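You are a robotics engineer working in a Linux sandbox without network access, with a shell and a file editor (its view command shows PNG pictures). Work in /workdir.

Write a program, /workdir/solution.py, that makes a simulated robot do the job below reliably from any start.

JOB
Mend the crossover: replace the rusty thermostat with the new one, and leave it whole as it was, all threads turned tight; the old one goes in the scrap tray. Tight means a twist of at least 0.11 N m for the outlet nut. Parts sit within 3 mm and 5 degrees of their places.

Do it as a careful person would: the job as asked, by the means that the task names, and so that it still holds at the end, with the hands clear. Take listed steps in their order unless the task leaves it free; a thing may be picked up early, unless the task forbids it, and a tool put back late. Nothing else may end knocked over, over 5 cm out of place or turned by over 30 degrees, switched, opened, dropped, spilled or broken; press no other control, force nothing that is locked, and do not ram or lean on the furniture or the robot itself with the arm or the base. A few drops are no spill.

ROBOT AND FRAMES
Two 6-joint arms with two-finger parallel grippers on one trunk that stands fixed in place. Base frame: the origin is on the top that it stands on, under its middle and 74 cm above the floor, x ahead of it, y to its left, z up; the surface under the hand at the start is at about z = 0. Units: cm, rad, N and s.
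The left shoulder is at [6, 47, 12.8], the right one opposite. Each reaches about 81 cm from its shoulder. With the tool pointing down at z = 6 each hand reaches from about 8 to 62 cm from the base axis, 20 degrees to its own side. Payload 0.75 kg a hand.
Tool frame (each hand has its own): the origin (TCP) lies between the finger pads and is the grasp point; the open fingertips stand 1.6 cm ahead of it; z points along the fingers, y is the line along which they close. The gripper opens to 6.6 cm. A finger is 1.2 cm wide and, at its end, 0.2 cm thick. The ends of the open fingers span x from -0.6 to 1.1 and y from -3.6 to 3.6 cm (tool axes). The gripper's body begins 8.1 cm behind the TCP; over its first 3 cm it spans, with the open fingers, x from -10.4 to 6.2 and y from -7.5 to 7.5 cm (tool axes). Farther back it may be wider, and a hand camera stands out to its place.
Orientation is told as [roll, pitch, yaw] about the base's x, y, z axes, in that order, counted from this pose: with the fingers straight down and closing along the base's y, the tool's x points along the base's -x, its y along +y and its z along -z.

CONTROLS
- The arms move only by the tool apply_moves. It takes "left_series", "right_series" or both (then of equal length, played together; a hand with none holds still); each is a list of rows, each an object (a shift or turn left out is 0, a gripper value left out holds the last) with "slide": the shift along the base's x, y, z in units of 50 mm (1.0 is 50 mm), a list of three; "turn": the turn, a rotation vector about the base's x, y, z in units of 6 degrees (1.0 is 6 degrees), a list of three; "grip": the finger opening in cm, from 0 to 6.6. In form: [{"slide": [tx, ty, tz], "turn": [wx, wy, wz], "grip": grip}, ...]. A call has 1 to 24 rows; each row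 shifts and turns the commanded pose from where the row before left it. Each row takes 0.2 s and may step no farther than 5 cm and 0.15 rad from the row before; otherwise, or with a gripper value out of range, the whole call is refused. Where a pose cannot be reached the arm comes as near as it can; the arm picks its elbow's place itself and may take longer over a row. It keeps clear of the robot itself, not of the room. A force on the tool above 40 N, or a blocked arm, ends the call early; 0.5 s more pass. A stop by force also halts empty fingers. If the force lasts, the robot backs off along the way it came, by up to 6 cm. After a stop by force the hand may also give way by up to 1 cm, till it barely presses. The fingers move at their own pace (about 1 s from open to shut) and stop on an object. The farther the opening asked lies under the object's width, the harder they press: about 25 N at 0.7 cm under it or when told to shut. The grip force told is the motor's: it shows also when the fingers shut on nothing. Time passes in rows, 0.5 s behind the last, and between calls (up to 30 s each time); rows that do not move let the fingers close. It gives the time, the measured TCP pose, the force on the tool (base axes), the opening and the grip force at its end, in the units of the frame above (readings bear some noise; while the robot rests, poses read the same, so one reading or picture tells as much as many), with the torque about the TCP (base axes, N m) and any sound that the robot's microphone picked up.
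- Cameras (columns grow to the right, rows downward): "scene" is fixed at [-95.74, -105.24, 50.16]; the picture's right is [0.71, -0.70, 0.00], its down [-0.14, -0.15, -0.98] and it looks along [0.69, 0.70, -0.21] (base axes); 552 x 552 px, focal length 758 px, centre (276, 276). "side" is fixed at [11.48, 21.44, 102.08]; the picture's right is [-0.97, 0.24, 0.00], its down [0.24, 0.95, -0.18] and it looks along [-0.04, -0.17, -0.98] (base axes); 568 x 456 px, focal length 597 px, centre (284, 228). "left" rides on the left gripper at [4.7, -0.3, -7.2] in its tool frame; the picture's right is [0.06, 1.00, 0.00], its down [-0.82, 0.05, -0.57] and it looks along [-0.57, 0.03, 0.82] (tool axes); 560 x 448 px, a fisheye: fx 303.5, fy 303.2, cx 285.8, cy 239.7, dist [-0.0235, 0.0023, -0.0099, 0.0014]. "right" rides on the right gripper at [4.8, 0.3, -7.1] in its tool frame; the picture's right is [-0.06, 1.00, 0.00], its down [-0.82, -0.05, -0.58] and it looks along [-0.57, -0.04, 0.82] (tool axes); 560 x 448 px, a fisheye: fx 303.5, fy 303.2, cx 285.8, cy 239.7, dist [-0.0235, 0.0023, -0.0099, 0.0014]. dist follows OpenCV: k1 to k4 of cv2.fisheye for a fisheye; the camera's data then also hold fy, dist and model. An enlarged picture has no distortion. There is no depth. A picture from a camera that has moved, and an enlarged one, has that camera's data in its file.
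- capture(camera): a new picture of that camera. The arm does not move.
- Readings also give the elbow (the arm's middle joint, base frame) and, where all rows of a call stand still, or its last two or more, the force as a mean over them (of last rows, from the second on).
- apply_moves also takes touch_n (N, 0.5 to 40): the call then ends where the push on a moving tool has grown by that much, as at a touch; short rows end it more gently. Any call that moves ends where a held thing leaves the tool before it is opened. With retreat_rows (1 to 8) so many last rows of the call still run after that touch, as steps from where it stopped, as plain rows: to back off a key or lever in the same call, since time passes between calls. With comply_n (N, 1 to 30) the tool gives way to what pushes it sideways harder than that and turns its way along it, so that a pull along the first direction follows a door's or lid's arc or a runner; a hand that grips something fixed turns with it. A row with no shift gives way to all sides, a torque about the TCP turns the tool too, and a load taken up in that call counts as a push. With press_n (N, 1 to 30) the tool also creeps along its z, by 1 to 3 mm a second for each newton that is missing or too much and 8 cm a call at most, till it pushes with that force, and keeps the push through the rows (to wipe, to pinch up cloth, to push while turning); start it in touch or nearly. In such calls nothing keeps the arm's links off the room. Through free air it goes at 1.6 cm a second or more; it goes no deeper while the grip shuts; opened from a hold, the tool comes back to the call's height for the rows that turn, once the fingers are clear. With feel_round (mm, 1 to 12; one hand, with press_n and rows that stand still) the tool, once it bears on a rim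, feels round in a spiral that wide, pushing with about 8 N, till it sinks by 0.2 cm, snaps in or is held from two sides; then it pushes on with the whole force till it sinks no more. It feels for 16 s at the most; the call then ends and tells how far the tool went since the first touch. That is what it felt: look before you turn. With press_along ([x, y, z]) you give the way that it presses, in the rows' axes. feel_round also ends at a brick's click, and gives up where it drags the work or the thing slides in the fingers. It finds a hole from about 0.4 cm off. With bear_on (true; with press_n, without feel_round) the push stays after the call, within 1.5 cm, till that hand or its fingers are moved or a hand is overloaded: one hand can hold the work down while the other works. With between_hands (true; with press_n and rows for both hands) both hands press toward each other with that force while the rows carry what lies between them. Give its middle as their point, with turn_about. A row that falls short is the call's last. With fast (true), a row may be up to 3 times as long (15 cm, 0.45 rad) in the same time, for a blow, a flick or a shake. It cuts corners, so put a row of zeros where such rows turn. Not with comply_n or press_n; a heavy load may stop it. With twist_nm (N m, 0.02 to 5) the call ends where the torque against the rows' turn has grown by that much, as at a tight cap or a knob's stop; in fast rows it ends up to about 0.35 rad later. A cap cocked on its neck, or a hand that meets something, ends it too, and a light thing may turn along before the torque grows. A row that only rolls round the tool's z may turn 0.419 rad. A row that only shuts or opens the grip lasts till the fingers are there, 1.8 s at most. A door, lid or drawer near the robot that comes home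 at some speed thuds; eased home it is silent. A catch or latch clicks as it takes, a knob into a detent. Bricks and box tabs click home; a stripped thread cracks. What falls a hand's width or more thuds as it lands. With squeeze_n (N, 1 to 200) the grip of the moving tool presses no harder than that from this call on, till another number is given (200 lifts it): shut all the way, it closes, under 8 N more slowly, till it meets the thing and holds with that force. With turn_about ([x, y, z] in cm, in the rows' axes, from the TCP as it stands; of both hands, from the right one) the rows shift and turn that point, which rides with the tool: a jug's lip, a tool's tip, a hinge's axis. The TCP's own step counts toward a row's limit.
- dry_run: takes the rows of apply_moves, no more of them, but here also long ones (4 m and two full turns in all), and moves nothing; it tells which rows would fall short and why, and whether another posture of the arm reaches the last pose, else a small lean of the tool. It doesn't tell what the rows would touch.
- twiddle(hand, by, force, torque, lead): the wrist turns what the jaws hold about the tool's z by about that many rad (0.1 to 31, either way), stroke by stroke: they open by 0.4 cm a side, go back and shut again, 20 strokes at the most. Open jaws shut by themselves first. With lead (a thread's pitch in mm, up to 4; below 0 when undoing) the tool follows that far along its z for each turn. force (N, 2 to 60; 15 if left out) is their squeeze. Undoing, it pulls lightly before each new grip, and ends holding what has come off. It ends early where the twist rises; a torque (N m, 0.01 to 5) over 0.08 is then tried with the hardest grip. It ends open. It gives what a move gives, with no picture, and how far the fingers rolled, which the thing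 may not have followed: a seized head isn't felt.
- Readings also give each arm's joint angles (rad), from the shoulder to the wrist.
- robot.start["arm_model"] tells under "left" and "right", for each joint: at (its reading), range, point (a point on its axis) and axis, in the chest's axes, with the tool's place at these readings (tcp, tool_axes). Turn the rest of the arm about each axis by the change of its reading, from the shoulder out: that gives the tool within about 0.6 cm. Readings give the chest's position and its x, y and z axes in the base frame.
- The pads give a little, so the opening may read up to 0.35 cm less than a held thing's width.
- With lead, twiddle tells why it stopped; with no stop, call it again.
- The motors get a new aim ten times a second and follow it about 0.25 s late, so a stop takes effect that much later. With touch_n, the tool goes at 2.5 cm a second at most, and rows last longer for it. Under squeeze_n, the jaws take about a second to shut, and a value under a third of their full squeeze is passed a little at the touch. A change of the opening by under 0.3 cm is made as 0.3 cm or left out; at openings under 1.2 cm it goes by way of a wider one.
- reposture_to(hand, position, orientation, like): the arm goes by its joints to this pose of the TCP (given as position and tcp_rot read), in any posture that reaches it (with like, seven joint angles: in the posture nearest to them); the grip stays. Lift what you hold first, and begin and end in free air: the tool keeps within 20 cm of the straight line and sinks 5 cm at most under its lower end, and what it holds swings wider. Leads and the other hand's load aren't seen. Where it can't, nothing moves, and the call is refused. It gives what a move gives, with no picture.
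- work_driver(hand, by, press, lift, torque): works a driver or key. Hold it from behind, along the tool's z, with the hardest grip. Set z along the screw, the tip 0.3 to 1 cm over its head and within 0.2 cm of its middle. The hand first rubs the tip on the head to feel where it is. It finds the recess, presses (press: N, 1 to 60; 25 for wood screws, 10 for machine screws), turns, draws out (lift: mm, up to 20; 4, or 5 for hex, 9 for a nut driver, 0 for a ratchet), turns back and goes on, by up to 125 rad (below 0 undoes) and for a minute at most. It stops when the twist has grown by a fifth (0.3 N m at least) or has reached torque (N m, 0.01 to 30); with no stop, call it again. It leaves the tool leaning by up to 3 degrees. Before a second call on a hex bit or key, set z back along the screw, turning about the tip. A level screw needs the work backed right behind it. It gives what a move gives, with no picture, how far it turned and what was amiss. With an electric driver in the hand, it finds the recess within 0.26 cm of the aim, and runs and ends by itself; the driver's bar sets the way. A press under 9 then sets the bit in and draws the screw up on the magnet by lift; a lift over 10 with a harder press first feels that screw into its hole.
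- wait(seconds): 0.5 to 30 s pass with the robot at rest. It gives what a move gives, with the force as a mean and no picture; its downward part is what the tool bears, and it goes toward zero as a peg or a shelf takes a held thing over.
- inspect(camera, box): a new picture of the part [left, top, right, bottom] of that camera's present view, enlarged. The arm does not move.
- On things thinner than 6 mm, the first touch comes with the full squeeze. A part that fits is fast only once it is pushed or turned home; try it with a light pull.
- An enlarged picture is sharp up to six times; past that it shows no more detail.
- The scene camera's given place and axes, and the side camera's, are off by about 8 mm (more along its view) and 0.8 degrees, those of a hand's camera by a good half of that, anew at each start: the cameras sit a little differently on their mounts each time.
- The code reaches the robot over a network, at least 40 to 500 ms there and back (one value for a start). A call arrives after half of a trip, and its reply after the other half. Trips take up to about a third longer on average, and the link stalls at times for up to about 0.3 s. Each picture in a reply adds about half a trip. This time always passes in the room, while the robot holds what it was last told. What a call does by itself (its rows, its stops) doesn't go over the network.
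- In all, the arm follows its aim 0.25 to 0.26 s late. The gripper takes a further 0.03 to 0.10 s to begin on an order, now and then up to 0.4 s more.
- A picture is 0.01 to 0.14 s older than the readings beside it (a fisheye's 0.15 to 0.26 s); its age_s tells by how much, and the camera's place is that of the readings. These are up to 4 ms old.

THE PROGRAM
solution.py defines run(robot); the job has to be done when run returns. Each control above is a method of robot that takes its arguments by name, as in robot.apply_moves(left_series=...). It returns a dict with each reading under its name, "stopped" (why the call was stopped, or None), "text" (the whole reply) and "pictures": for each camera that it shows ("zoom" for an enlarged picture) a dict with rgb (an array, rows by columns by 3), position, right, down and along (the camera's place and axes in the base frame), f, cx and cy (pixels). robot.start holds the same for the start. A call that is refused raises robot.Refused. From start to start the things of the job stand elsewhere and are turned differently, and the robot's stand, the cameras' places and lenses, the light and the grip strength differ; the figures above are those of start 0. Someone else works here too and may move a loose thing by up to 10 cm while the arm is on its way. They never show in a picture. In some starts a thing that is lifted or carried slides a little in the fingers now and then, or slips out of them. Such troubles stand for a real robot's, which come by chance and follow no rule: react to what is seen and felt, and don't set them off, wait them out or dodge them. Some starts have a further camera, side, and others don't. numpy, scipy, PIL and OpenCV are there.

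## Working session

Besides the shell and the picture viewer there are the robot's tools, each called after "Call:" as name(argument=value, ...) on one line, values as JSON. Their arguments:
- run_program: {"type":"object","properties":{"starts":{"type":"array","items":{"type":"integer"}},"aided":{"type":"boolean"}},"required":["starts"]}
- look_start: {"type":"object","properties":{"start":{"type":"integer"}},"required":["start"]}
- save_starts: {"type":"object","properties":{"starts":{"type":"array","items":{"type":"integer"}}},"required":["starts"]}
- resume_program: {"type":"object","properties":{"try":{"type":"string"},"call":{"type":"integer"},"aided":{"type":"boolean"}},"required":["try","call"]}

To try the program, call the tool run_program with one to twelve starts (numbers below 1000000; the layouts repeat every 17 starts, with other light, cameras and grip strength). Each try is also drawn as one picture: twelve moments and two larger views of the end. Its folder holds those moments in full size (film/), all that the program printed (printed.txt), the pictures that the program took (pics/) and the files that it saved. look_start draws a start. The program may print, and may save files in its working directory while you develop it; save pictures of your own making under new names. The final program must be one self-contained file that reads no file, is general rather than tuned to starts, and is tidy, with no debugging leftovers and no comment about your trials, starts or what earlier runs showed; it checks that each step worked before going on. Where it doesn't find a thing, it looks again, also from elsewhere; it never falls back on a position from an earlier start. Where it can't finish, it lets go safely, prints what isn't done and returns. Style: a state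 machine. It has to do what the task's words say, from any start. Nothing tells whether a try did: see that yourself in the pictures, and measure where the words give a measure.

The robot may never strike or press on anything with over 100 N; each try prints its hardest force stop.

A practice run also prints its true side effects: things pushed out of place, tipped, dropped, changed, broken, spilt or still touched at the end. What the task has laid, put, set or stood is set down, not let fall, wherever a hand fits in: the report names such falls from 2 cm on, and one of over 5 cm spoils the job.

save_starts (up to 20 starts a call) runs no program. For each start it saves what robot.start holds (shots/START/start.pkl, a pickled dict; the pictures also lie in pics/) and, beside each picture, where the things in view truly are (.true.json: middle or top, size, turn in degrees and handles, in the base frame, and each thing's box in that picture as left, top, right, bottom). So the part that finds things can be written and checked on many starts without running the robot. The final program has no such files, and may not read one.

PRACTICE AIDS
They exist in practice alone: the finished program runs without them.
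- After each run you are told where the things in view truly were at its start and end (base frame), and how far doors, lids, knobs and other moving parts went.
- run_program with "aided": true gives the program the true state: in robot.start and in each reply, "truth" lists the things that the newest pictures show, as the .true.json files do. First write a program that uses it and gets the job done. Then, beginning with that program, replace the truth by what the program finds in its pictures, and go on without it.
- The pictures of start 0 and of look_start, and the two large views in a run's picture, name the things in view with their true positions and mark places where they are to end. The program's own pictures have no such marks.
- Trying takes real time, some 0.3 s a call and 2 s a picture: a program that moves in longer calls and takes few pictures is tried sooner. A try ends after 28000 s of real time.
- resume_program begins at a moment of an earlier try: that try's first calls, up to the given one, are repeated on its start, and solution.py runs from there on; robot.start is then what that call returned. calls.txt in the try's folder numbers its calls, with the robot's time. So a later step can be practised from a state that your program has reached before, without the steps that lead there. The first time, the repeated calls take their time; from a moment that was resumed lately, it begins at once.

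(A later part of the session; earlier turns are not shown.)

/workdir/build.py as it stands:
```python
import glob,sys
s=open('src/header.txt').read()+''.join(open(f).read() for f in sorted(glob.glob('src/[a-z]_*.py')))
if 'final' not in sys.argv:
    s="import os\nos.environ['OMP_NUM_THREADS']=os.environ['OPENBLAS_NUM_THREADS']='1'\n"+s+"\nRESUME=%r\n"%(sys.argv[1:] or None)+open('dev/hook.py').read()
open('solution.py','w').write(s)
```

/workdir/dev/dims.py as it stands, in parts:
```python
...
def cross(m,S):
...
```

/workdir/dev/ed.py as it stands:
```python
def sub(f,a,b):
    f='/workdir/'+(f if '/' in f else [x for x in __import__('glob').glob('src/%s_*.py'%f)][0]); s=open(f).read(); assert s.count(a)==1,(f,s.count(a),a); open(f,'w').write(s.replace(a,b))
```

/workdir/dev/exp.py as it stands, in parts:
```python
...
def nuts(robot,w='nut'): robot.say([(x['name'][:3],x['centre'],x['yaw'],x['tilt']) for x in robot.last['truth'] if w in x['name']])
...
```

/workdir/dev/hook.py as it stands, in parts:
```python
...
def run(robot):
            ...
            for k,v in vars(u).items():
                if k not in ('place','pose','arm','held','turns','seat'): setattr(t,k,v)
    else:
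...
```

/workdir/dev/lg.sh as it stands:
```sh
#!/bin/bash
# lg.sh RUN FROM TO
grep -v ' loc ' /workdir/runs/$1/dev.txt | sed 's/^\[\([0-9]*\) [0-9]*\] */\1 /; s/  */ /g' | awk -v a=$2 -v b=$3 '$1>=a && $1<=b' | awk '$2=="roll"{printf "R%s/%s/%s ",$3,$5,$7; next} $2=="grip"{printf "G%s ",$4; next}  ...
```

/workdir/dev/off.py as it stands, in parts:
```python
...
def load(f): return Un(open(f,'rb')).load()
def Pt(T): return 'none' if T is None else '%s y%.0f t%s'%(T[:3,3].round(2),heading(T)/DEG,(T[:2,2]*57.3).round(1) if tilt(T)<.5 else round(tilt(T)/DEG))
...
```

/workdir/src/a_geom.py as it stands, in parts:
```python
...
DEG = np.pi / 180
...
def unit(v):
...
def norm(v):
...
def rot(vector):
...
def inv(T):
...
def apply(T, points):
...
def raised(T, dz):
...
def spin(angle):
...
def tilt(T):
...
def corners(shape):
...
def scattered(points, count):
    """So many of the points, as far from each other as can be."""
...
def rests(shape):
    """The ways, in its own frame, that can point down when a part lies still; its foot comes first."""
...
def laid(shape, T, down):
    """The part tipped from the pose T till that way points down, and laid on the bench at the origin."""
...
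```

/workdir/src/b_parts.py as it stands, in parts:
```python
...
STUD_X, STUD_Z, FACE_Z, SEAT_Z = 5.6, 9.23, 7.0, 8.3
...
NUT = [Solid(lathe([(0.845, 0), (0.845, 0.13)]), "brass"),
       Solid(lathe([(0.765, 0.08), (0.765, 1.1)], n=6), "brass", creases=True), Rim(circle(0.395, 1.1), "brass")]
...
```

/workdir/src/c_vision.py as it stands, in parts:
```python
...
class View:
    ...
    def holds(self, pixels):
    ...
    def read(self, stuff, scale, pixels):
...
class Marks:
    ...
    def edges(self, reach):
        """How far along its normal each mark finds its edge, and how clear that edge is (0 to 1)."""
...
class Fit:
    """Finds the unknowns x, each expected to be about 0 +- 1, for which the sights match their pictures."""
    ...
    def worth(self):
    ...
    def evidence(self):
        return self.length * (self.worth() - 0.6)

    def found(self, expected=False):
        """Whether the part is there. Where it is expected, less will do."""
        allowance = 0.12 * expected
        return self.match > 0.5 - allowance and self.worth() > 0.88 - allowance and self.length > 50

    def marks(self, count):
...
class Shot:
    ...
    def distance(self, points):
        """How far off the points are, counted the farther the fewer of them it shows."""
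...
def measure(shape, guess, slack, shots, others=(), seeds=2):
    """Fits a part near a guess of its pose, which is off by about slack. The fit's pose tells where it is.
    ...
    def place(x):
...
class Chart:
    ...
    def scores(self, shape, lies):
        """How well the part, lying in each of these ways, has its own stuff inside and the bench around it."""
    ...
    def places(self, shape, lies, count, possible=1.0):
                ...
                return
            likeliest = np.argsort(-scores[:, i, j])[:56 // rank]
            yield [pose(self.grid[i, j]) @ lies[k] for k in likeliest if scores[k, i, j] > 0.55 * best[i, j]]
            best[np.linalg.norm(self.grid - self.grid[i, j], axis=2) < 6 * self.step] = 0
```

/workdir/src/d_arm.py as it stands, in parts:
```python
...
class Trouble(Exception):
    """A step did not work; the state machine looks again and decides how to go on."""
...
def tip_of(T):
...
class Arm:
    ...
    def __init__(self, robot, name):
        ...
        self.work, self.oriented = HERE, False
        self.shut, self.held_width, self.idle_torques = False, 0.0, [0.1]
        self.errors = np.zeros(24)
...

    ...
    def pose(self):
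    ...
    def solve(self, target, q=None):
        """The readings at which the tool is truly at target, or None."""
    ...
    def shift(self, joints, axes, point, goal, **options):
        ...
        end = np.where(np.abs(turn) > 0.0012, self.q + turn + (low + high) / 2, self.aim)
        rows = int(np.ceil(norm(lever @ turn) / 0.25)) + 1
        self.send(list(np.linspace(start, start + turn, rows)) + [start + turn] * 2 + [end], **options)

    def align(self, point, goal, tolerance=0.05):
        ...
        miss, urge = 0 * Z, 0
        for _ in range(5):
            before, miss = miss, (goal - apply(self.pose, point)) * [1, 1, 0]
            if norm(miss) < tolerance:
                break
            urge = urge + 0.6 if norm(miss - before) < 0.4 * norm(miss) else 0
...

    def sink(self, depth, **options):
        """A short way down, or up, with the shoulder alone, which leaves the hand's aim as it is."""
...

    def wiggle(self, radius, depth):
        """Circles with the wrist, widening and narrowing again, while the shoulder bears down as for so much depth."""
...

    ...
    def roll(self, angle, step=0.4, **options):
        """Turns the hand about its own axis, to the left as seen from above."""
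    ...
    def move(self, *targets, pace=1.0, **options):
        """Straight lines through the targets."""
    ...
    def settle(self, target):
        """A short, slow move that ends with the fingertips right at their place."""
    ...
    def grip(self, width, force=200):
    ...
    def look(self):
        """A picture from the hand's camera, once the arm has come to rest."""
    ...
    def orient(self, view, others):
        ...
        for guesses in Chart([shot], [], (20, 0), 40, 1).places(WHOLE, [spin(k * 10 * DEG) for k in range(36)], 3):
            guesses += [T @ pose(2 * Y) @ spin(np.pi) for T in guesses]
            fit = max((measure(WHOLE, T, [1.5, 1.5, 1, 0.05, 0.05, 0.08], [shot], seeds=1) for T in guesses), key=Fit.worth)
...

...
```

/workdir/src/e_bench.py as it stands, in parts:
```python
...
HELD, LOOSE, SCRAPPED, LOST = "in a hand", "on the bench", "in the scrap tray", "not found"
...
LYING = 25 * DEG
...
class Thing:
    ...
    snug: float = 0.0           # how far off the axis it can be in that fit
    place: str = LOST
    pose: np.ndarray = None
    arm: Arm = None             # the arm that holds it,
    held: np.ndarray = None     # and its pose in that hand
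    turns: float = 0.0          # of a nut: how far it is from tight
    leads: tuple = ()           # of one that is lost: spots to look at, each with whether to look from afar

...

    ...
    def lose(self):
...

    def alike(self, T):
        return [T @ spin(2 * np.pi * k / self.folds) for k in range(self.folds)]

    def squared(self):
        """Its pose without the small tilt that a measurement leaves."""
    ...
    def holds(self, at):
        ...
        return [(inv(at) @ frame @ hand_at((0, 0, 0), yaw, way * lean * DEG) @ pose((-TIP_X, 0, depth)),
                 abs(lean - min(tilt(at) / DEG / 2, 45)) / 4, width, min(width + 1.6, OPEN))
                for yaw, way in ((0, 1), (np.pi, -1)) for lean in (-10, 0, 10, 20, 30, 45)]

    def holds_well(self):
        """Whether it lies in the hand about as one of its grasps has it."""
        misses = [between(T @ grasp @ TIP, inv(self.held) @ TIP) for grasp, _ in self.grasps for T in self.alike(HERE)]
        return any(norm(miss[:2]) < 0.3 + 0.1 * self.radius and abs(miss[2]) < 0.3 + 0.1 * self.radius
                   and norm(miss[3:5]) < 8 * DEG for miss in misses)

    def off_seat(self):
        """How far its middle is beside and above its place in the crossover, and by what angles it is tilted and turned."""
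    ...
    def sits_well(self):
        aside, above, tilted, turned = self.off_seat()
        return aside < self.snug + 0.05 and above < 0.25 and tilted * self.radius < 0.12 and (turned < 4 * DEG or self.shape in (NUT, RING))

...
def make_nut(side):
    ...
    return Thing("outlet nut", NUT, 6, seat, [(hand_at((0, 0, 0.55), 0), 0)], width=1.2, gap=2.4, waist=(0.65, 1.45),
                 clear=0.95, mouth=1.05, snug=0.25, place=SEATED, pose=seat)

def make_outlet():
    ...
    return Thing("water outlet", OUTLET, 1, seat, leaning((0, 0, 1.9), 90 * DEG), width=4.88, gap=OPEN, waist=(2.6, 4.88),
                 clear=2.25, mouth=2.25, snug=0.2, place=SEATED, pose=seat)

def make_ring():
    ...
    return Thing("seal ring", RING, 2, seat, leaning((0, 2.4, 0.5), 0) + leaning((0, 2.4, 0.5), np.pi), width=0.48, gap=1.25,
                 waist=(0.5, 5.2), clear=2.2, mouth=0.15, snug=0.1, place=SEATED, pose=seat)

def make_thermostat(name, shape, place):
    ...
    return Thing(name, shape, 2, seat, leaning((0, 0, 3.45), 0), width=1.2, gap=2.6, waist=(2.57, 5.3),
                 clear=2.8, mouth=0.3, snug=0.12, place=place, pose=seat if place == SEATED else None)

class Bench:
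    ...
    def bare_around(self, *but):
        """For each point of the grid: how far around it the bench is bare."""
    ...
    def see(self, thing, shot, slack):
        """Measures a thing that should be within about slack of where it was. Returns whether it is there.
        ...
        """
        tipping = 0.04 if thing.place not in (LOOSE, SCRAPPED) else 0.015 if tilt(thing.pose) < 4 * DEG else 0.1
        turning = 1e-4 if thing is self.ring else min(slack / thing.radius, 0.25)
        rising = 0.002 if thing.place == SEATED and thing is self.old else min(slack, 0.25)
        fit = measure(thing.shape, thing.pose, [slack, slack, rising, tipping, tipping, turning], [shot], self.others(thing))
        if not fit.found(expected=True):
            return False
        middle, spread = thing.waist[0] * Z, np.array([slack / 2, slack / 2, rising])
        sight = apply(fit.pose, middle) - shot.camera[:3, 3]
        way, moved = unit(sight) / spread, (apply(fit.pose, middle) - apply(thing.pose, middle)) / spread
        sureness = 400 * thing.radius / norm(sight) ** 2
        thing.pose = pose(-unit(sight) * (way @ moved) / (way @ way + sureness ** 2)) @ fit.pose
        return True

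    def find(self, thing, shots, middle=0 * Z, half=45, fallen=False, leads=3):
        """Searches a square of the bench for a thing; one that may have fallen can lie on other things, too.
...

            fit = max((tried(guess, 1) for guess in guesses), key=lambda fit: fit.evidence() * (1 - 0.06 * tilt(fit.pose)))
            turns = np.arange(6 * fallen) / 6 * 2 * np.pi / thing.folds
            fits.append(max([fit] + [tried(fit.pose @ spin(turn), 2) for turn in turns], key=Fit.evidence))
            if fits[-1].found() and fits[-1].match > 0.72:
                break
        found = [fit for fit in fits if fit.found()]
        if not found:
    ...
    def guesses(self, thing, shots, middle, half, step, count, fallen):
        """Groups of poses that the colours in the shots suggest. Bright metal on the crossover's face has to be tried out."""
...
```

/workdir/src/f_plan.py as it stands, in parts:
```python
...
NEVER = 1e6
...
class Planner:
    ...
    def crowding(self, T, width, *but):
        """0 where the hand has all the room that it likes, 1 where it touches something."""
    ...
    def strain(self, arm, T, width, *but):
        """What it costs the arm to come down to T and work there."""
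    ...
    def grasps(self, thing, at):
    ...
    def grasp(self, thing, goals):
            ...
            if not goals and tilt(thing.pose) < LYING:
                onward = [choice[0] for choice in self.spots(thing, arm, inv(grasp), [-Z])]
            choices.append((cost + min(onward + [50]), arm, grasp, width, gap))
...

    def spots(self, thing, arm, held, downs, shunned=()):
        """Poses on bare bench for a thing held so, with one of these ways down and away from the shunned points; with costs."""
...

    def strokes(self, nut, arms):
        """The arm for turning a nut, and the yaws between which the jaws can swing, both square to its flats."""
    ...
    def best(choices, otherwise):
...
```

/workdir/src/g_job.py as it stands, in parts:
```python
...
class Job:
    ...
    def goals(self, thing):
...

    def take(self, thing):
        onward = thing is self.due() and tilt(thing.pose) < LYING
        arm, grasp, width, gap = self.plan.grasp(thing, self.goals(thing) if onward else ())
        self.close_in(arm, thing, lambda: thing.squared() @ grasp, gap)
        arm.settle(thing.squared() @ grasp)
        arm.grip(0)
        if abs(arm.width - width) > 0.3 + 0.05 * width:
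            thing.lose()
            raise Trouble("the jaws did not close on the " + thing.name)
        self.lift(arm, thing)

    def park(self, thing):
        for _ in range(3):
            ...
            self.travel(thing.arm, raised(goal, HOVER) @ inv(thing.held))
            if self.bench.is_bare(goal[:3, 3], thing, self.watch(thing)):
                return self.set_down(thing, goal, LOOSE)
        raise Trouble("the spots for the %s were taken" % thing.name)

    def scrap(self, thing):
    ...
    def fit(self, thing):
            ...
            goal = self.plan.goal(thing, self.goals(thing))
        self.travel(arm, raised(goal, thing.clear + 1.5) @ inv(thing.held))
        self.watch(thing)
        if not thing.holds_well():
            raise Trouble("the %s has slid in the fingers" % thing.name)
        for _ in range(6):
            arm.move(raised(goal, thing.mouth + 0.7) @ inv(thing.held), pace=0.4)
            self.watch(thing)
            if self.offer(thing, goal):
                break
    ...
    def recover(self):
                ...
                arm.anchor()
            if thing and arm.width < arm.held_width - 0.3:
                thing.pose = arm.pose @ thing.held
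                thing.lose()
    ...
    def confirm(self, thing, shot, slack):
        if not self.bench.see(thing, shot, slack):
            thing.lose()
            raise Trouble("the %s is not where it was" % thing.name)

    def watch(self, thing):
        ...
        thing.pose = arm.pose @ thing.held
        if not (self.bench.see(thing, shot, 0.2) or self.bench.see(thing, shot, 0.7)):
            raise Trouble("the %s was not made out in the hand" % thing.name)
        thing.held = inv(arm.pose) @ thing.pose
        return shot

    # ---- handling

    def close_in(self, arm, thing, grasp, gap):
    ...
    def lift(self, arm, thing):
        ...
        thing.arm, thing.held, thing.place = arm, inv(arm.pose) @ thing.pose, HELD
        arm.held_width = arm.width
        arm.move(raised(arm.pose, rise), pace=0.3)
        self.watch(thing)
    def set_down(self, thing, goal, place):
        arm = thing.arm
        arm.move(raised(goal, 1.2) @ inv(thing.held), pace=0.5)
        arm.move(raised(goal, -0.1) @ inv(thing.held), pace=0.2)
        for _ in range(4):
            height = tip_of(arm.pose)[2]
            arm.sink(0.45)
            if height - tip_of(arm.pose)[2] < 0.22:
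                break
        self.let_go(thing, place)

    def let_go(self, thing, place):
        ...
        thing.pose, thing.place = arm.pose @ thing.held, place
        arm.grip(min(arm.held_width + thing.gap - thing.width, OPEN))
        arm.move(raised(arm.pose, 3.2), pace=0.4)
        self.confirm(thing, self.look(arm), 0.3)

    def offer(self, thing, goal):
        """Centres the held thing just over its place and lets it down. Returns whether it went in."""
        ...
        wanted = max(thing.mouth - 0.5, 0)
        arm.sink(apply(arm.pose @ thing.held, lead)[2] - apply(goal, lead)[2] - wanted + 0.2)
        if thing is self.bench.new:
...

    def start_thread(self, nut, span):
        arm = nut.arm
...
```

```bash
cd /workdir; cat > /tmp/e7.py <<'EOF'
exec(open('dev/ed.py').read())
sub('d','''        for _ in range(5):
            before, miss = miss, (goal - apply(self.pose, point)) * [1, 1, 0]
            if norm(miss) < tolerance:
''','''        for attempt in range(8):
            before, miss = miss, (goal - apply(self.pose, point)) * [1, 1, 0]
            if norm(miss) < tolerance + 0.008 * attempt:
''')
sub('d','''norm(lever @ turn) / 0.25)) + 1''','''norm(lever @ turn) / 0.15)) + 1''')
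sub('d','''    def wiggle(self''','''    def touch_down(self, steps):
        """Sinks in so many short steps at the most, till the hand, or what it holds, bears on something."""
        for _ in range(steps):
            height = tip_of(self.pose)[2]
            self.sink(0.45)
            if height - tip_of(self.pose)[2] < 0.22:
                break

    def wiggle(self''')
sub('c','''    def found(self, expected=False):
        """Whether the part is there. Where it is expected, less will do."""
        allowance = 0.12 * expected
        return self.match > 0.5 - allowance and self.worth() > 0.88 - allowance and self.length > 50
''','''    def found(self, least):
        """Whether the part is there, with at least that share of its edges."""
        return self.match > least and self.worth() > least + 0.33 and self.length > 50
''')
sub('e','''    place: str = LOST
    pose:''','''    topple: float = 0.0         # from what tilt it falls upright when it is let go
    clarity: float = 0.55       # the least share of its edges that a picture shows
    place: str = LOST
    pose:''')
sub('e','''    turns: float = 0.0 ''','''    made_out: bool = True       # whether it was seen there
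    nearer: float = 1.0         # its true distance over the one that its size in a picture tells
    turns: float = 0.0 ''')
sub('e','mouth=1.05, snug=0.25,','mouth=1.05, snug=0.16, topple=35 * DEG, clarity=0.6, nearer=0.985,')
sub('e','snug=0.2,','snug=0.2, topple=20 * DEG, clarity=0.5,')
sub('e','snug=0.1,','snug=0.1, topple=45 * DEG,')
sub('e','snug=0.12,','snug=0.12, topple=6 * DEG, clarity=0.43,')
sub('e','aside < self.snug + 0.05 and','aside < max(self.snug + 0.05, 0.3 * (self.shape is NUT)) and')
sub('e','''        return any(norm(miss[:2])''','''        return self.made_out and any(norm(miss[:2])''')
sub('e','''        tipping = 0.04 if thing.place not in (LOOSE, SCRAPPED) else''','''        tipping = 0.2 * slack if thing.place not in (LOOSE, SCRAPPED) else''')
sub('e','''        if not fit.found(expected=True):
            return False
        middle, spread = thing.waist[0] * Z, np.array([slack / 2, slack / 2, rising])
        sight = apply(fit.pose, middle) - shot.camera[:3, 3]
        way, moved = unit(sight) / spread, (apply(fit.pose, middle) - apply(thing.pose, middle)) / spread
        sureness = 400 * thing.radius / norm(sight) ** 2
        thing.pose = pose(-unit(sight) * (way @ moved) / (way @ way + sureness ** 2)) @ fit.pose
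''','''        if not fit.found(thing.clarity):
            return False
        middle, spread = thing.waist[0] * Z, np.array([slack / 2, slack / 2, rising])
        sight = apply(fit.pose, middle) - shot.camera[:3, 3]
        seen = fit.pose if thing.mounted else pose(sight * (thing.nearer - 1)) @ fit.pose
        way, moved = unit(sight) / spread, (apply(seen, middle) - apply(thing.pose, middle)) / spread
        sureness = 400 * thing.radius / norm(sight) ** 2
        thing.pose = pose(-unit(sight) * (way @ moved) / (way @ way + sureness ** 2)) @ seen
''')
sub('e','''else min(slack, 0.25)
''','''else slack if thing.place == HELD else min(slack, 0.25)
''')
sub('e','if fits[-1].found() and fits[-1].match > 0.72:','if fits[-1].found(thing.clarity + 0.25):')
sub('e','if fit.found()]','if fit.found(max(thing.clarity, 0.55))]')
sub('e','abs(lean - min(tilt(at) / DEG / 2, 45)) / 4','abs(lean - min((tilt(at) - self.topple) / DEG / 2, 40)) / 2.5')
sub('e','(-10, 0, 10, 20, 30, 45)','(-10, 0, 10, 20, 30, 40)')
sub('e',"key=lambda fit: fit.evidence() * (1 - 0.06 * tilt(fit.pose)))","key=Fit.evidence)")
s=open('src/f_plan.py').read()
a=s.index('    def spots('); b=s.index('    def strokes(')
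s=s[:a]+'''    def spots(self, thing, arm, held, down=-Z, shunned=()):
        """Poses on bare bench for a thing held so, with that way down and away from the shunned points; with costs."""
        grid, room, choices = self.bench.grid, self.bench.bare_around(thing), []
        reach = np.linalg.norm((grid - apply(arm.base, arm.pivots[0]))[..., :2], axis=2)
        remote = ((reach - 38) / 14) ** 2 + 0.12 * np.linalg.norm(grid, axis=2) + NEVER * (reach > 62)
        for point in shunned:
            remote += 0.2 * np.maximum(8 + thing.radius - np.linalg.norm(grid - point * [1, 1, 0], axis=2), 0) ** 2
        for turn in np.arange(-150, 181, 30) * DEG:
            lie = spin(turn) @ laid(thing.shape, thing.pose, down)
            footprint = np.round(scattered(apply(lie, corners(thing.shape))[:, :2], 24)).astype(int)
            around = np.min([np.roll(room, -offset, (0, 1)) for offset in footprint], 0)
            awkward = remote + 0.2 * np.maximum(5 - around, 0) ** 2 + NEVER * (around < 1.3)
            for _ in range(3):
                k = np.unravel_index(awkward.argmin(), awkward.shape)
                goal = pose(grid[k]) @ lie
                cost = awkward[k] + self.strain(arm, goal @ inv(held), max(thing.gap, (arm.width + 1.5) * arm.shut), thing)
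                if cost < NEVER:
                    choices.append((cost + 0.2 * abs(turn), goal))
                awkward[np.linalg.norm(grid - grid[k], axis=2) < 6] = NEVER
        return choices

    def parking(self, thing):
        """A pose on bare bench for the held thing: upright, or else lying so that it can be righted from there.

        It keeps out of the way of the new thermostat, and a nut leaves the outlet its place.
        """
        new, outlet = self.bench.new, self.bench.outlet
        shunned = [new.pose[:3, 3]] * (new.place == LOOSE)
        if outlet.mounted and not new.mounted:
            for arm in self.arms:
                spots = self.spots(outlet, arm, inv(outlet.grasps[0][0]), shunned=shunned[:1])
                shunned += [min(spots, key=lambda spot: spot[0])[1][:3, 3]] if spots else []
        choices, hanging = [], thing.held[2, :3]
        for rest in rests(thing.shape) + [hanging]:
            lean, tilted = np.arccos(np.clip([rest @ hanging, -rest[2]], -1, 1))
            spared = np.clip(lean - 30 * DEG, 0, thing.topple)
            if lean - spared > 50 * DEG or choices and (rest is hanging or min(cost for cost, _ in choices) < 15 * tilted):
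                continue
            down = rot(unit(np.cross(rest, hanging)) * spared) @ rest
            for cost, goal in self.spots(thing, thing.arm, thing.held, down, shunned):
                if tilted > LYING:
                    cost += 15 * tilted + min([50] + [choice[0] for choice in self.grasps(thing, goal)])
                choices.append((cost, goal))
        return self.best(choices, "there is no room to set the %s down" % thing.name)[0]

'''+s[b:]
open('src/f_plan.py','w').write(s)
sub('f','inv(grasp), [-Z])]','inv(grasp))]')
sub('g','''        arm.settle(thing.squared() @ grasp)
        arm.grip(0)
        if abs(arm.width - width) > 0.3 + 0.05 * width:
''','''        arm.settle(thing.squared() @ grasp)
        arm.grip(0)
        if thing in self.bench.nuts and width == thing.width and arm.width > width + 0.15:
            arm.grip(gap)
            arm.settle(raised(arm.pose, 0.4))
            arm.grip(0)
        if abs(arm.width - width) > 0.3 + 0.05 * width:
''')
sub('g','''    def take(self, thing):
''','''    def take(self, thing):
        """Grips and lifts a thing. A nut that is met by its flange is gripped again, higher up."""
''')
sub('g','''            if thing and arm.width < arm.held_width - 0.3:
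''','''            if thing and arm.width < 0.5 * min(thing.width, 0.5):
''')
sub('g','''        if not (self.bench.see(thing, shot, 0.2) or self.bench.see(thing, shot, 0.7)):
            raise Trouble("the %s was not made out in the hand" % thing.name)
''','''        thing.made_out = any(self.bench.see(thing, shot, slack) for slack in (0.2, 0.6, 1.4))
''')
sub('g','''        arm.held_width = arm.width
''','')
sub('g','arm.held_width + thing.gap','arm.width + thing.gap')
sub('d','self.shut, self.held_width, self.idle_torques = False, 0.0, [0.1]','self.shut, self.idle_torques = False, [0.1]')
sub('g','''        arm.move(raised(goal, 1.2) @ inv(thing.held), pace=0.5)
        arm.move(raised(goal, -0.1) @ inv(thing.held), pace=0.2)
        for _ in range(4):
            height = tip_of(arm.pose)[2]
            arm.sink(0.45)
            if height - tip_of(arm.pose)[2] < 0.22:
                break
''','''        if thing.made_out:
            arm.move(raised(goal, 1.2) @ inv(thing.held), pace=0.5)
            arm.move(raised(goal, -0.1) @ inv(thing.held), pace=0.2)
        arm.touch_down(4 if thing.made_out else 20)
''')
sub('g','''        if not self.bench.see(thing, shot, slack):
            thing.lose()
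            raise Trouble("the %s is not where it was" % thing.name)
''','''        """Measures a thing where it should be. If it isn't there, the same picture may still show where it is."""
        if not self.bench.see(thing, shot, slack):
            thing.lose()
            self.bench.find(thing, [shot], thing.middle, 8, fallen=thing.seat is not None, leads=0, levels=[0])
            raise Trouble("the %s is not where it was" % thing.name)
''')
sub('g','''        if not thing.holds_well():
            raise Trouble("the %s has slid in the fingers" % thing.name)
        for _ in range(6):
            arm.move(raised(goal, thing.mouth + 0.7) @ inv(thing.held), pace=0.4)
            self.watch(thing)
''','''        for _ in range(6):
            arm.move(raised(goal, thing.mouth + 0.7) @ inv(thing.held), pace=0.4)
            self.check_hold(thing)
''')
sub('g','''thing.clear + 1.5) @ inv(thing.held))
        self.watch(thing)
''','''thing.clear + 1.5) @ inv(thing.held))
        self.check_hold(thing)
''')
sub('g','''    # ---- handling
''','''    def check_hold(self, thing):
        shot = self.watch(thing)
        if not thing.holds_well():
            raise Trouble("the %s has slid in the fingers" % thing.name)
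        return shot

    # ---- handling
''')
sub('g','''        self.watch(thing)
        aside, above, _, _ = thing.off_seat()
        return aside < thing.snug and above < wanted + 0.42
''','''        if thing in self.bench.nuts:
            return self.is_on_stud(thing)
        self.check_hold(thing)
        aside, above, _, _ = thing.off_seat()
        return aside < thing.snug and above < wanted + 0.42
''')
sub('g','''    def start_thread(self''','''    def is_on_stud(self, nut):
        """Whether the nut is centred on the stud's end. Bearing on it, it shows its true height, and so its true distance."""
        nut.arm.touch_down(2)
        eye = self.check_hold(nut).camera[:3, 3]
        sight = nut.pose[:3, 3] - eye
        error = (STUD_Z - 0.12 - nut.pose[2, 3]) / sight[2]
        if abs(error) > 0.04:
            return False
        nut.pose, nut.nearer = pose(error * sight) @ nut.pose, float(np.clip(nut.nearer + error, 0.96, 1.005))
        nut.held = inv(nut.arm.pose) @ nut.pose
        return nut.off_seat()[0] < nut.snug

    def start_thread(self''')
sub('g','- wanted + 0.2)','- wanted + 0.2 * (thing.shape is not NUT))')
EOF
python3 /tmp/e7.py; python3 dev/t18.py runs/030_start134/s/0{391,404,419,434,449,472}_find.pkl;  cat runs/02[789]*/dev.txt runs/030*/dev.txt | python3 -c "
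import sys,re,numpy as np
p=None
for l in sys.stdin:
    if ' grip ' in l: p=None
    m=re.search(r'see (.{5}) held .*H\[(.*?)\]',l)
    if m:
        h=np.array(m[2].split(),float)
        if p is not None and np.linalg.norm(h-p)>.25: print(l[:22],p,h,l[-9:-1])
        p=h"
```

```text
030_start134/s/0391_find.pkl [ 7. 12.  3.] True on the bench [ 5.21 13.68  0.34] y93 t102 0.86 0.79 13 3s 220
030_start134/s/0404_find.pkl [ 5. 14.  0.] True on the bench [ 4.67 13.38 -0.15] y6 t[-2.3 -4.7] 0.70 0.82 23 3s 285
030_start134/s/0419_find.pkl [ 5. 13. -0.] True on the bench [ 4.67 13.29  0.05] y25 t[-5.7 -4.8] 0.69 0.79 16 3s 348
030_start134/s/0434_find.pkl [ 5. 13.  0.] True on the bench [ 4.63 13.39  0.16] y32 t[-4.7 -5.9] 0.70 0.76 16 3s 385
030_start134/s/0449_find.pkl [ 5. 13.  0.] True on the bench [ 4.57 13.54  0.11] y87 t[-4.3 -5.5] 0.67 0.76 18 3s 389
030_start134/s/0472_find.pkl [ 5. 13.  0.] True on the bench [ 5.07 13.46  0.55] y93 t103 0.85 0.76 15 3s 389
[488 972]    see outle [-0.1  -0.05  0.55] [ 0.11 -0.03  0.31] y-120 t3
[269 662]    see rusty [0.32 0.   3.52] [ 0.32 -0.02  3.94] 5) y1 t0
[295 723]    see new t [1.72 0.   3.16] [1.74 0.01 3.75] y-180 t2
[354 861]    see water [1.04 0.03 1.98] [1.25 0.02 2.31] 0) y0 t3
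[459 1096]    see outl [0.02 0.01 0.52] [-0.18  0.03  0.75] y-180 t0
[611 1446]    see outl [-0.22  0.04  0.57] [0.01 0.02 0.32] 7) y0 t5
[665 1571]    see outl [0.05 0.   0.26] [-0.   -0.02  0.53] 2) y1 t2
[396 684]    see water [ 0.44 -0.01  1.92] [0.54 0.   2.25] 5) y0 t2
[275 575]    see rusty [ 0.34 -0.02  3.49] [ 0.35 -0.03  3.81] 5) y0 t0
```

```bash
cd /workdir; python3 - <<'EOF'
exec(open('dev/ed.py').read())
sub('g','''            thing.lose()
            self.bench.find(thing, [shot], thing.middle, 8, fallen=thing.seat is not None, leads=0, levels=[0])
''','''            was_loose = thing.place == LOOSE
            thing.lose()
            if was_loose and thing.seat is not None:
                self.bench.find(thing, [shot], thing.middle, 3, fallen=True, leads=0)
''')
sub('g',"If it isn't there, the same picture may still show where it is.","One that isn't there may just lie otherwise than was thought.")
EOF
cat > dev/t22.py <<'EOF'
exec(open('/workdir/dev/off.py').read())
for f in ('030_start134/s/0419','030_start134/s/0404'):
    b,t,shots,a=load('/workdir/runs/%s_find.pkl'%f)
    for g in list(b.guesses(t,shots,np.array(a[0]),a[1],.3,12,True))[:1]: print(apply(g[0],t.shape[0].middle),[(round(tilt(T)/DEG),round(np.arctan2(T[1,2],T[0,2])/DEG),round(measure(NUT,T,[.3,.3,.5,.15,.15,.17],shots,seeds=1).worth(),2)) for T in g])
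EOF
python3 dev/t22.py
```

```text
[ 4.167 13.359  0.843] [(101, 0, 1.14), (101, 30, 1.19), (101, -30, 0.83), (180, 30, 1.1), (101, -60, 0.95), (180, 0, 1.14), (101, -90, 1.0), (101, 60, 0.88), (0, 0, 1.05), (101, 90, 0.95)]
[ 5.089 13.496  0.843] [(101, 180, 1.19), (101, -120, 0.82), (101, -150, 1.25), (101, 150, 0.97), (0, 0, 1.03), (101, 120, 0.82), (0, 0, 1.06), (101, -90, 1.02)]
```

```bash
cd /workdir; python3 - <<'EOF'
exec(open('dev/ed.py').read())
sub('c','''            likeliest = np.argsort(-scores[:, i, j])[:56 // rank]
            yield [pose(self.grid[i, j]) @ lies[k] for k in likeliest if scores[k, i, j] > 0.55 * best[i, j]]
            best[np.linalg.norm(self.grid - self.grid[i, j], axis=2) < 6 * self.step] = 0
''','''            apart = np.linalg.norm(self.grid - self.grid[i, j], axis=2) / self.step
            near, points = scores[:, apart < 3], self.grid[apart < 3]
            likeliest = np.argsort(-near.max(1))[:56 // rank]
            yield [pose(points[near[k].argmax()]) @ lies[k] for k in likeliest if near[k].max() > 0.6 * best[i, j]]
            best[apart < 6] = 0
''')
sub('c',"return self.length * (self.worth() - 0.6)","return self.length ** 0.5 * (self.worth() - 0.7)")
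sub('d',"            guesses += [T @ pose(2 * Y) @ spin(np.pi) for T in guesses]","            guesses = guesses[:12] + [T @ pose(2 * Y) @ spin(np.pi) for T in guesses[:12]]")
EOF
python3 dev/t18.py runs/030_start134/s/0{391,404,419,434,449,472}_find.pkl runs/029_start136/s/05{76,99}_find.pkl runs/030_start129/s/0279_find.pkl runs/030_start130/s/0246_find.pkl runs/028_start118/s/0038_find.pkl runs/028_start109/s/0034_find.pkl | cut -c 4-140 & (cd dev; python3 t14.py 0 5 7 14 16 33); wait; ls runs/02[0-6]*/s/*find.pkl
```

```text
_start134/s/0391_find.pkl [ 7. 12.  3.] True on the bench [ 5.21 13.68  0.34] y93 t102 0.86 0.79 22 3s 220
_start134/s/0404_find.pkl [ 5. 14.  0.] True on the bench [ 5.11 13.55  0.62] y-45 t102 0.84 0.77 22 4s 285
_start134/s/0419_find.pkl [ 5. 13. -0.] True on the bench [ 3.94 12.98  0.6 ] y-73 t92 0.86 0.93 22 4s 349
_start134/s/0434_find.pkl [ 5. 13.  0.] True on the bench [ 5.06 13.53  0.56] y95 t102 0.89 0.79 22 4s 385
_start134/s/0449_find.pkl [ 5. 13.  0.] True on the bench [ 5.03 13.64  0.17] y90 t104 0.88 0.80 22 4s 387
_start134/s/0472_find.pkl [ 5. 13.  0.] True on the bench [ 5.07 13.45  0.08] y87 t105 0.86 0.80 22 4s 390
_start136/s/0576_find.pkl [-11.  13.  -0.] True on the bench [-17.69  17.18  -0.07] y-2 t[-1.   0.7] 0.93 0.98 22 3s 390
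_start136/s/0599_find.pkl [-18.  17.   1.] True on the bench [-17.83  17.38  -0.33] y-2 t[ 0.2 -0. ] 0.74 1.51 22 3s 390
_start129/s/0279_find.pkl [ 0.  0. 11.] True at its place, but not home [-0.   -0.05  4.8 ] y-2 t[0.9 0.2] 0.82 0.96 10 2s 390
_start130/s/0246_find.pkl [ -8. -11.  16.] True on the bench [-5.36 -7.26  0.85] y90 t[-6.4 -1.4] 0.96 1.55 18 4s 391
_start118/s/0038_find.pkl [27. -9.  0.] True on the bench [ 25.65 -10.83   1.29] y172 t60 0.72 0.62 140 18s 408
_start109/s/0034_find.pkl [13. 12.  0.] True on the bench [12.61  9.38  1.01] y-14 t60 0.70 0.73 140 23s 408
0 | leaf 3s 0.1 m1.00 t1 | scra 1s 0.3 m0.94 t2 | hold 1s 0.3 m0.96 t1 | new  11s 0.1 m0.77 t1 3653
5 | leaf 4s 0.1 m1.00 t1 | scra 1s 0.5 m0.86 t1 | hold 1s 0.3 m0.95 t1 | new  11s 0.1 m0.83 t1 3256
7 | leaf 3s 0.3 m1.00 t1 | scra 1s 0.3 m0.92 t3 | hold 1s 0.4 m0.96 t1 | new  11s 2.0 m0.75 t58 3700
14 | leaf 3s -1.0 m1.00 t1 | scra 1s 0.4 m0.90 t1 | hold 1s 0.4 m0.91 t1 | new  11s 0.2 m0.86 t173 3545
16 | leaf 2s -1.0 m1.00 t1 | scra 1s 0.4 m0.95 t2 | hold 1s 0.4 m0.92 t2 | new  17s 2.4 m0.61 t64 3539
33 | leaf 3s -1.0 m1.00 t1 | scra 1s 0.2 m0.89 t2 | hold 0s 0.3 m0.94 t2 | new  10s 2.2 m0.70 t60 3506ls: cannot access 'runs/02[0-6]*/s/*find.pkl': No such file or directory
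```

```bash
cd /workdir; python3 - <<'EOF'
exec(open('dev/ed.py').read())
sub('e',"for guess in guesses), key=Fit.evidence)","for guess in guesses), key=lambda fit: fit.evidence() * (1 - 0.025 * tilt(fit.pose) ** 2))")
sub('dev/hook.py',"'turns','seat')","'turns','seat','leads')")
EOF
(cd dev; python3 t14.py 14 2>&1 | head -1); python3 build.py 030_start134 391
```

```text
14 | leaf 3s -1.0 m1.00 t1 | scra 1s 0.4 m0.90 t1 | hold 1s 0.4 m0.91 t1 | new  10s 0.1 m0.79 t1 3543
```

Call:
resume_program(try="030_start134", call=391, aided=true)

```text
start 134: the program ran to its end; ended at 872 s after 60 calls; force stops 0; side effects: none; picture: runs/031_start134/film.png
truly, at the start (base frame, cm): new thermostat middle [25.2, -21.7, 2.4], turned -10.0 degrees; water outlet middle [17.6, -3.8, 11.3], turned -86.0 degrees; outlet nut middle [16.6, 1.8, 8.8], turned -86.0 degrees; outlet nut middle [17.4, -9.4, 8.8], turned -86.0 degrees; scrap top [11.4, 24.9, 0.4], turned -86.0 degrees; thermostat leaflet middle [45.2, -5.2, 13.2], turned -78.0 degrees; thermostat holder middle [14.4, -31.1, 1.6], turned -86.0 degrees; scrap tray middle [11.4, 24.9, 1.7], turned -86.0 degrees
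truly, at the end (base frame, cm): new thermostat middle [17.0, -3.8, 6.6], turned 93.0 degrees; water outlet middle [17.6, -3.7, 11.3], turned -86.0 degrees; outlet nut middle [24.3, 18.7, 0.5], turned 154.0 degrees; outlet nut middle [6.4, -9.6, 0.5], turned -59.0 degrees; rusty thermostat middle [11.5, 24.7, 2.8], turned -85.0 degrees; scrap top [11.4, 24.8, 0.4], turned -86.0 degrees; thermostat holder middle [14.4, -31.1, 1.6], turned -86.0 degrees; scrap tray middle [11.4, 24.8, 1.7], turned -86.0 degrees; thermostat leaflet middle [45.2, -5.2, 13.2], turned -78.0 degrees
take: the outlet nut is not where it was
take: no hand can get at the outlet nut
take: no hand can get at the outlet nut
take: no hand can get at the outlet nut
take: no hand can get at the outlet nut
take: no hand can get at the outlet nut
take: no hand can get at the outlet nut
take: no hand can get at the outlet nut
Not done: the outlet nut is still on the bench; the outlet nut is still on the bench.
```

```bash
cd /workdir; dev/lg.sh 031_start134 391 460 150 | grep -v 'no hand' | head -32; cat > dev/t22.py <<'EOF'
exec(open('/workdir/dev/off.py').read())
job,W=load(sorted(glob.glob('/workdir/runs/031_start134/s/*_job.pkl'))[-1]); b=job.bench; t=b.nuts[0]; print(Pt(t.pose))
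for arm in job.arms: print([(arm.solve(T) is not None,round(job.plan.crowding(T,gap,t),2),round(min(99,job.plan.strain(arm,T,gap,t)),1)) for g,c,w,gap in t.holds(t.squared()) for T in [t.squared()@g]])
EOF
python3 dev/t22.py
```

```text
391 # take outlet nut 1 cpu 1
396 ! UNSEEN outle loose [ 4.78 13.05 0.07] y35 t[-2.3 -4. ] m0.36 l0.62 | T (4.8 13.2 -0.4) y119 t102
396 find outle True [ 5.21 13.39 0.87] y92 t103 2s | T (4.8 13.2 -0.4) y119 t102
396 !TROUBLE Trouble('the outlet nut is not where it was') ['take', 'close_in', 'confirm']
396 # take outlet nut 2 cpu 4
401 see outle loose [ 5.18 13.37 0.89] y89 t104 m0.87 l0.88 | T (4.8 13.2 -0.4) y119 t102
403 see outle loose [ 5.22 13.35 0.91] y89 t104 m0.67 l0.61 | T (4.8 13.2 -0.4) y119 t102
a4 G1.51 412 see outle held [ 5.01 13.41 3.12] y92 t103 m0.75 l0.53 H[-0.18 -0.03 -0.1 ] | T (4.7 13.3 1.8) y120 t102
412 # park outlet nut 1 cpu 5
415 see outle held [ 9.86 -9.86 5.21] y-174 t100 m0.87 l0.65 H[-0.19 -0.04 -0.05] | T (10.4 -10.2 3.6) y-151 t99
419 sink 0.45 [-0.01 -0.03 0. ]
423 see outle loose [ 9.94 -9.93 1.02] y-179 t104 m0.86 l0.84 | T (10.2 -10.2 -0.4) y-149 t102
423 # take outlet nut 3 cpu 11
428 see outle loose [ 9.92 -9.91 0.93] y-167 t97 m0.76 l0.75 | T (10.2 -10.2 -0.4) y-149 t102
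431 see outle loose [ 9.93 -9.82 0.93] y-174 t100 m0.67 l0.63 | T (10.2 -10.2 -0.4) y-149 t102
a1 G1.55 436 see outle held [ 9.67 -9.8 3.33] y-168 t99 m0.83 l0.51 H[ 1.08 -0.02 -0.32] | T (10.0 -10.2 1.9) y-147 t102
436 # park outlet nut 2 cpu 12
439 see outle held [ 5.22 -10.99 5.1 ] y111 t38 m0.85 l0.71 H[ 1.08 -0.01 -0.33] | T (4.9 -10.7 4.4) y33 t39
443 sink 0.45 [-0.05 -0.02 -0.09]
447 see outle loose [ 4.99 -11.07 -0.2 ] y115 t[-8.9 10.2] m0.63 l0.85 | T (5.0 -11.0 -0.0) y27 t0
447 # take outlet nut 4 cpu 13
447 # take outlet nut 5 cpu 13
447 # take outlet nut 6 cpu 13
447 # take outlet nut 7 cpu 13
447 # take outlet nut 8 cpu 13
447 # take outlet nut 9 cpu 13
447 # take outlet nut 10 cpu 13
451 # END cpu 14
[  4.99 -11.07  -0.2 ] y115 t[-8.9 10.2]
[(True, 1.27, 99), (True, 1.05, 99), (True, 1.26, 99), (True, 1.01, 99), (True, 1.05, 99), (True, 1.05, 99)]
[(True, 1.27, 99), (True, 1.05, 99), (True, 1.26, 99), (True, 1.01, 99), (True, 1.05, 99), (True, 1.05, 99)]
```

```bash
cd /workdir; python3 - <<'EOF'
exec(open('dev/ed.py').read())
sub('g','''        arm, grasp, width, gap = self.plan.grasp(thing, self.goals(thing) if onward else ())
''','''        try:
            arm, grasp, width, gap = self.plan.grasp(thing, self.goals(thing) if onward else ())
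        except Trouble:
            thing.lose()
            raise
''')
sub('g','''        self.confirm(thing, self.look(arm), 0.3)

    def offer''','''        self.confirm(thing, self.look(arm), 0.6 if place == LOOSE and thing.topples() else 0.3)

    def offer''')
sub('e','''    def alike(self, T):
''','''    def topples(self):
        """Whether it falls from its pose into another, which is then taken for its pose."""
        down = max(rests(self.shape), key=lambda down: -self.pose[2, :3] @ down)
        if -self.pose[2, :3] @ down > np.cos(10 * DEG):
            return False
        self.pose = pose(self.pose[:3, 3] * [1, 1, 0]) @ laid(self.shape, self.pose, down)
        return True

    def alike(self, T):
''')
EOF
python3 build.py
```

```text
(no output)
```

Call:
run_program(starts=[134,144,145,139,150,143], aided=true)

```text
start 134: the program ran to its end; ended at 1293 s after 722 calls; force stops 0; side effects: none; picture: runs/032_start134/film.png
truly, at the start (base frame, cm): new thermostat middle [25.2, -21.7, 2.4], turned -10.0 degrees; water outlet middle [17.6, -3.8, 11.3], turned -86.0 degrees; outlet nut middle [16.6, 1.8, 8.8], turned -86.0 degrees; outlet nut middle [17.4, -9.4, 8.8], turned -86.0 degrees; scrap top [11.4, 24.9, 0.4], turned -86.0 degrees; thermostat leaflet middle [45.2, -5.2, 13.2], turned -78.0 degrees; thermostat holder middle [14.4, -31.1, 1.6], turned -86.0 degrees; scrap tray middle [11.4, 24.9, 1.7], turned -86.0 degrees
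truly, at the end (base frame, cm): new thermostat middle [17.0, -3.8, 6.6], turned 94.0 degrees; water outlet middle [17.6, -3.7, 11.3], turned -86.0 degrees; outlet nut middle [16.6, 1.8, 8.8], turned -37.0 degrees; outlet nut middle [17.4, -9.4, 8.8], turned 145.0 degrees; rusty thermostat middle [11.4, 24.8, 2.8], turned -85.0 degrees; scrap top [11.4, 24.8, 0.4], turned -86.0 degrees; thermostat holder middle [14.4, -31.1, 1.6], turned -86.0 degrees; scrap tray middle [11.4, 24.8, 1.7], turned -86.0 degrees; thermostat leaflet middle [45.2, -5.2, 13.2], turned -78.0 degrees
Done: the new thermostat is in, both nuts are tight, the old one is in the scrap tray.

start 144: the program ran to its end; ended at 1401 s after 710 calls; force stops 0; side effects: none; picture: runs/032_start144/film.png
truly, at the start (base frame, cm): new thermostat middle [17.3, -20.3, 1.8], turned 155.0 degrees; water outlet middle [16.9, -1.4, 10.7], turned -78.0 degrees; outlet nut middle [15.2, 4.0, 8.2], turned -78.0 degrees; outlet nut middle [17.4, -7.0, 8.2], turned -78.0 degrees; scrap top [7.1, 26.2, -0.2], turned -78.0 degrees; thermostat leaflet middle [44.0, 15.4, 12.6], turned -83.0 degrees; thermostat holder middle [17.3, -28.8, 1.0], turned -78.0 degrees; scrap tray middle [7.1, 26.2, 1.1], turned -78.0 degrees
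truly, at the end (base frame, cm): new thermostat middle [16.4, -1.5, 6.0], turned -79.0 degrees; water outlet middle [16.8, -1.3, 10.7], turned -79.0 degrees; outlet nut middle [15.2, 4.0, 8.2], turned -150.0 degrees; outlet nut middle [17.4, -7.0, 8.2], turned -84.0 degrees; rusty thermostat middle [7.1, 26.0, 2.2], turned -77.0 degrees; scrap top [7.1, 26.2, -0.2], turned -78.0 degrees; thermostat holder middle [17.3, -28.8, 1.0], turned -78.0 degrees; thermostat leaflet middle [44.0, 15.4, 12.6], turned -83.0 degrees; scrap tray middle [7.1, 26.2, 1.1], turned -78.0 degrees
fit: stopped in row 16 (right hand): the held thing left the tool; the commanded pose is now the measured one
take: the water outlet is not where it was
take: the outlet nut is not where it was
Done: the new thermostat is in, both nuts are tight, the old one is in the scrap tray.

start 145: the program ran to its end; ended at 894 s after 393 calls; force stops 0; side effects: none; picture: runs/032_start145/film.png
truly, at the start (base frame, cm): new thermostat middle [-1.0, -33.4, 2.0], turned 21.0 degrees; water outlet middle [11.1, -0.4, 11.0], turned -82.0 degrees; outlet nut middle [9.8, 5.1, 8.5], turned -82.0 degrees; outlet nut middle [11.3, -6.0, 8.5], turned -82.0 degrees; scrap top [3.1, 27.8, 0.0], turned -82.0 degrees; thermostat leaflet middle [42.6, 5.3, 12.9], turned -87.0 degrees; thermostat holder middle [9.7, -27.8, 1.2], turned -82.0 degrees; scrap tray middle [3.1, 27.8, 1.3], turned -82.0 degrees
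truly, at the end (base frame, cm): new thermostat middle [-1.0, -33.4, 2.0], turned 21.0 degrees; outlet seal middle [-6.0, -11.7, 0.1], turned -170.0 degrees; water outlet middle [23.8, 10.1, 4.0], turned -82.0 degrees; outlet nut middle [-2.0, 12.9, 0.2], turned 159.0 degrees; outlet nut middle [24.4, -6.6, 0.2], turned 67.0 degrees; rusty thermostat middle [3.1, 27.8, 2.4], turned -81.0 degrees; scrap top [3.1, 27.8, 0.0], turned -82.0 degrees; thermostat holder middle [9.7, -27.8, 1.2], turned -82.0 degrees; scrap tray middle [3.1, 27.8, 1.3], turned -82.0 degrees; thermostat leaflet middle [42.6, 5.3, 12.9], turned -87.0 degrees
take: no hand can get at the new thermostat
take: no hand can get at the new thermostat
take: no hand can get at the new thermostat
take: no hand can get at the new thermostat
take: no hand can get at the new thermostat
take: no hand can get at the new thermostat
take: no hand can get at the new thermostat
take: no hand can get at the new thermostat
take: no hand can get at the new thermostat
take: no hand can get at the new thermostat
Not done: the new thermostat is still on the bench; the seal ring is still on the bench; the water outlet is still on the bench; the outlet nut is still on the bench; the outlet nut is still on the bench.

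start 139: the program ran to its end; ended at 1264 s after 685 calls; force stops 0; side effects: none; picture: runs/032_start139/film.png
truly, at the start (base frame, cm): new thermostat middle [21.1, -22.0, 2.3], turned 154.0 degrees; water outlet middle [17.1, -3.9, 11.2], turned -94.0 degrees; outlet nut middle [16.9, 1.7, 8.7], turned -94.0 degrees; outlet nut middle [16.1, -9.5, 8.7], turned -94.0 degrees; scrap top [15.1, 25.3, 0.3], turned -94.0 degrees; thermostat leaflet middle [45.3, -5.4, 13.1], turned -101.0 degrees; scrap tray middle [15.1, 25.3, 1.6], turned -94.0 degrees; thermostat holder middle [10.1, -30.5, 1.5], turned -94.0 degrees
truly, at the end (base frame, cm): new thermostat middle [16.5, -3.9, 6.5], turned -95.0 degrees; water outlet middle [17.1, -3.9, 11.2], turned -94.0 degrees; outlet nut middle [16.9, 1.7, 8.7], turned -105.0 degrees; outlet nut middle [16.1, -9.5, 8.7], turned 139.0 degrees; rusty thermostat middle [15.1, 25.2, 2.7], turned -93.0 degrees; scrap top [15.1, 25.3, 0.3], turned -94.0 degrees; thermostat holder middle [10.1, -30.5, 1.5], turned -94.0 degrees; scrap tray middle [15.1, 25.3, 1.6], turned -94.0 degrees; thermostat leaflet middle [45.3, -5.4, 13.1], turned -101.0 degrees
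take: the water outlet is not where it was
fit: the outlet nut has slid in the fingers
Done: the new thermostat is in, both nuts are tight, the old one is in the scrap tray.

start 150: the program ran to its end; ended at 1578 s after 863 calls; force stops 4, the hardest at 59 N; side effects: none; picture: runs/032_start150/film.png
truly, at the start (base frame, cm): new thermostat middle [30.1, 19.2, 1.9], turned -130.0 degrees; water outlet middle [16.6, 8.4, 10.9], turned 83.0 degrees; outlet nut middle [16.5, 2.8, 8.4], turned 83.0 degrees; outlet nut middle [17.8, 13.9, 8.4], turned 83.0 degrees; scrap top [17.2, -20.8, -0.1], turned 83.0 degrees; thermostat holder middle [24.7, 34.7, 1.1], turned 83.0 degrees; scrap tray middle [17.2, -20.8, 1.2], turned 83.0 degrees
truly, at the end (base frame, cm): new thermostat middle [17.2, 8.3, 6.1], turned -97.0 degrees; water outlet middle [16.6, 8.4, 10.9], turned 83.0 degrees; outlet nut middle [16.5, 2.8, 8.4], turned 68.0 degrees; outlet nut middle [17.8, 13.9, 8.4], turned 118.0 degrees; rusty thermostat middle [17.4, -20.6, 2.3], turned 85.0 degrees; scrap top [17.2, -20.8, -0.1], turned 83.0 degrees; thermostat holder middle [24.7, 34.7, 1.1], turned 83.0 degrees; scrap tray middle [17.2, -20.8, 1.2], turned 83.0 degrees
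unscrew: the outlet nut is not where it was
take: stopped in row 9 (left hand): the held thing left the tool; the commanded pose is now the measured one
fit: the water outlet has slid in the fingers
fit: stopped in row 7 (right hand): the force on the tool passed its limit at 40 N (the readings are from after the stop); the commanded pose is now the measured one
fit: stopped in row 4 (right hand): the held thing left the tool; the commanded pose is now the measured one
unscrew: stopped in row 8 (left hand): the held thing left the tool; the commanded pose is now the measured one
unscrew: stopped in row 10 (left hand): the held thing left the tool; the commanded pose is now the measured one
unscrew: a pose is out of the left arm's reach
unscrew: stopped in row 8 (left hand): the held thing left the tool; the commanded pose is now the measured one
unscrew: stopped in row 8 (left hand): the held thing left the tool; the commanded pose is now the measured one
unscrew: stopped in row 7 (left hand): the force on the tool passed its limit at 58 N (the readings are from after the stop); the commanded pose is now the measured one
unscrew: stopped in row 7 (left hand): the force on the tool passed its limit at 59 N (the readings are from after the stop); the commanded pose is now the measured one
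unscrew: stopped in row 7 (left hand): the force on the tool passed its limit at 59 N (the readings are from after the stop); the commanded pose is now the measured one
fit: the outlet nut has slid in the fingers
Done: the new thermostat is in, both nuts are tight, the old one is in the scrap tray.

start 143: the program ran to its end; ended at 1412 s after 709 calls; force stops 0; side effects: none; picture: runs/032_start143/film.png
truly, at the start (base frame, cm): new thermostat middle [27.7, -18.8, 1.6], turned 71.0 degrees; water outlet middle [17.9, -5.3, 10.6], turned -95.0 degrees; outlet nut middle [17.8, 0.3, 8.2], turned -95.0 degrees; outlet nut middle [16.9, -10.8, 8.2], turned -95.0 degrees; scrap top [16.3, 24.0, -0.3], turned -95.0 degrees; thermostat leaflet middle [45.0, -9.4, 12.6], turned -104.0 degrees; scrap tray middle [16.3, 24.0, 1.0], turned -95.0 degrees; thermostat holder middle [10.7, -31.8, 0.9], turned -95.0 degrees
truly, at the end (base frame, cm): new thermostat middle [17.4, -5.3, 5.9], turned -95.0 degrees; water outlet middle [18.0, -5.2, 10.6], turned -95.0 degrees; outlet nut middle [17.8, 0.3, 8.2], turned 13.0 degrees; outlet nut middle [16.9, -10.8, 8.2], turned -104.0 degrees; rusty thermostat middle [16.3, 23.9, 2.1], turned -94.0 degrees; scrap top [16.3, 23.9, -0.3], turned -95.0 degrees; thermostat holder middle [10.7, -31.8, 0.9], turned -95.0 degrees; scrap tray middle [16.3, 23.9, 1.0], turned -95.0 degrees; thermostat leaflet middle [45.0, -9.4, 12.6], turned -104.0 degrees
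take: the outlet nut is not where it was
fit: the outlet nut has slid in the fingers
Done: the new thermostat is in, both nuts are tight, the old one is in the scrap tray.
```

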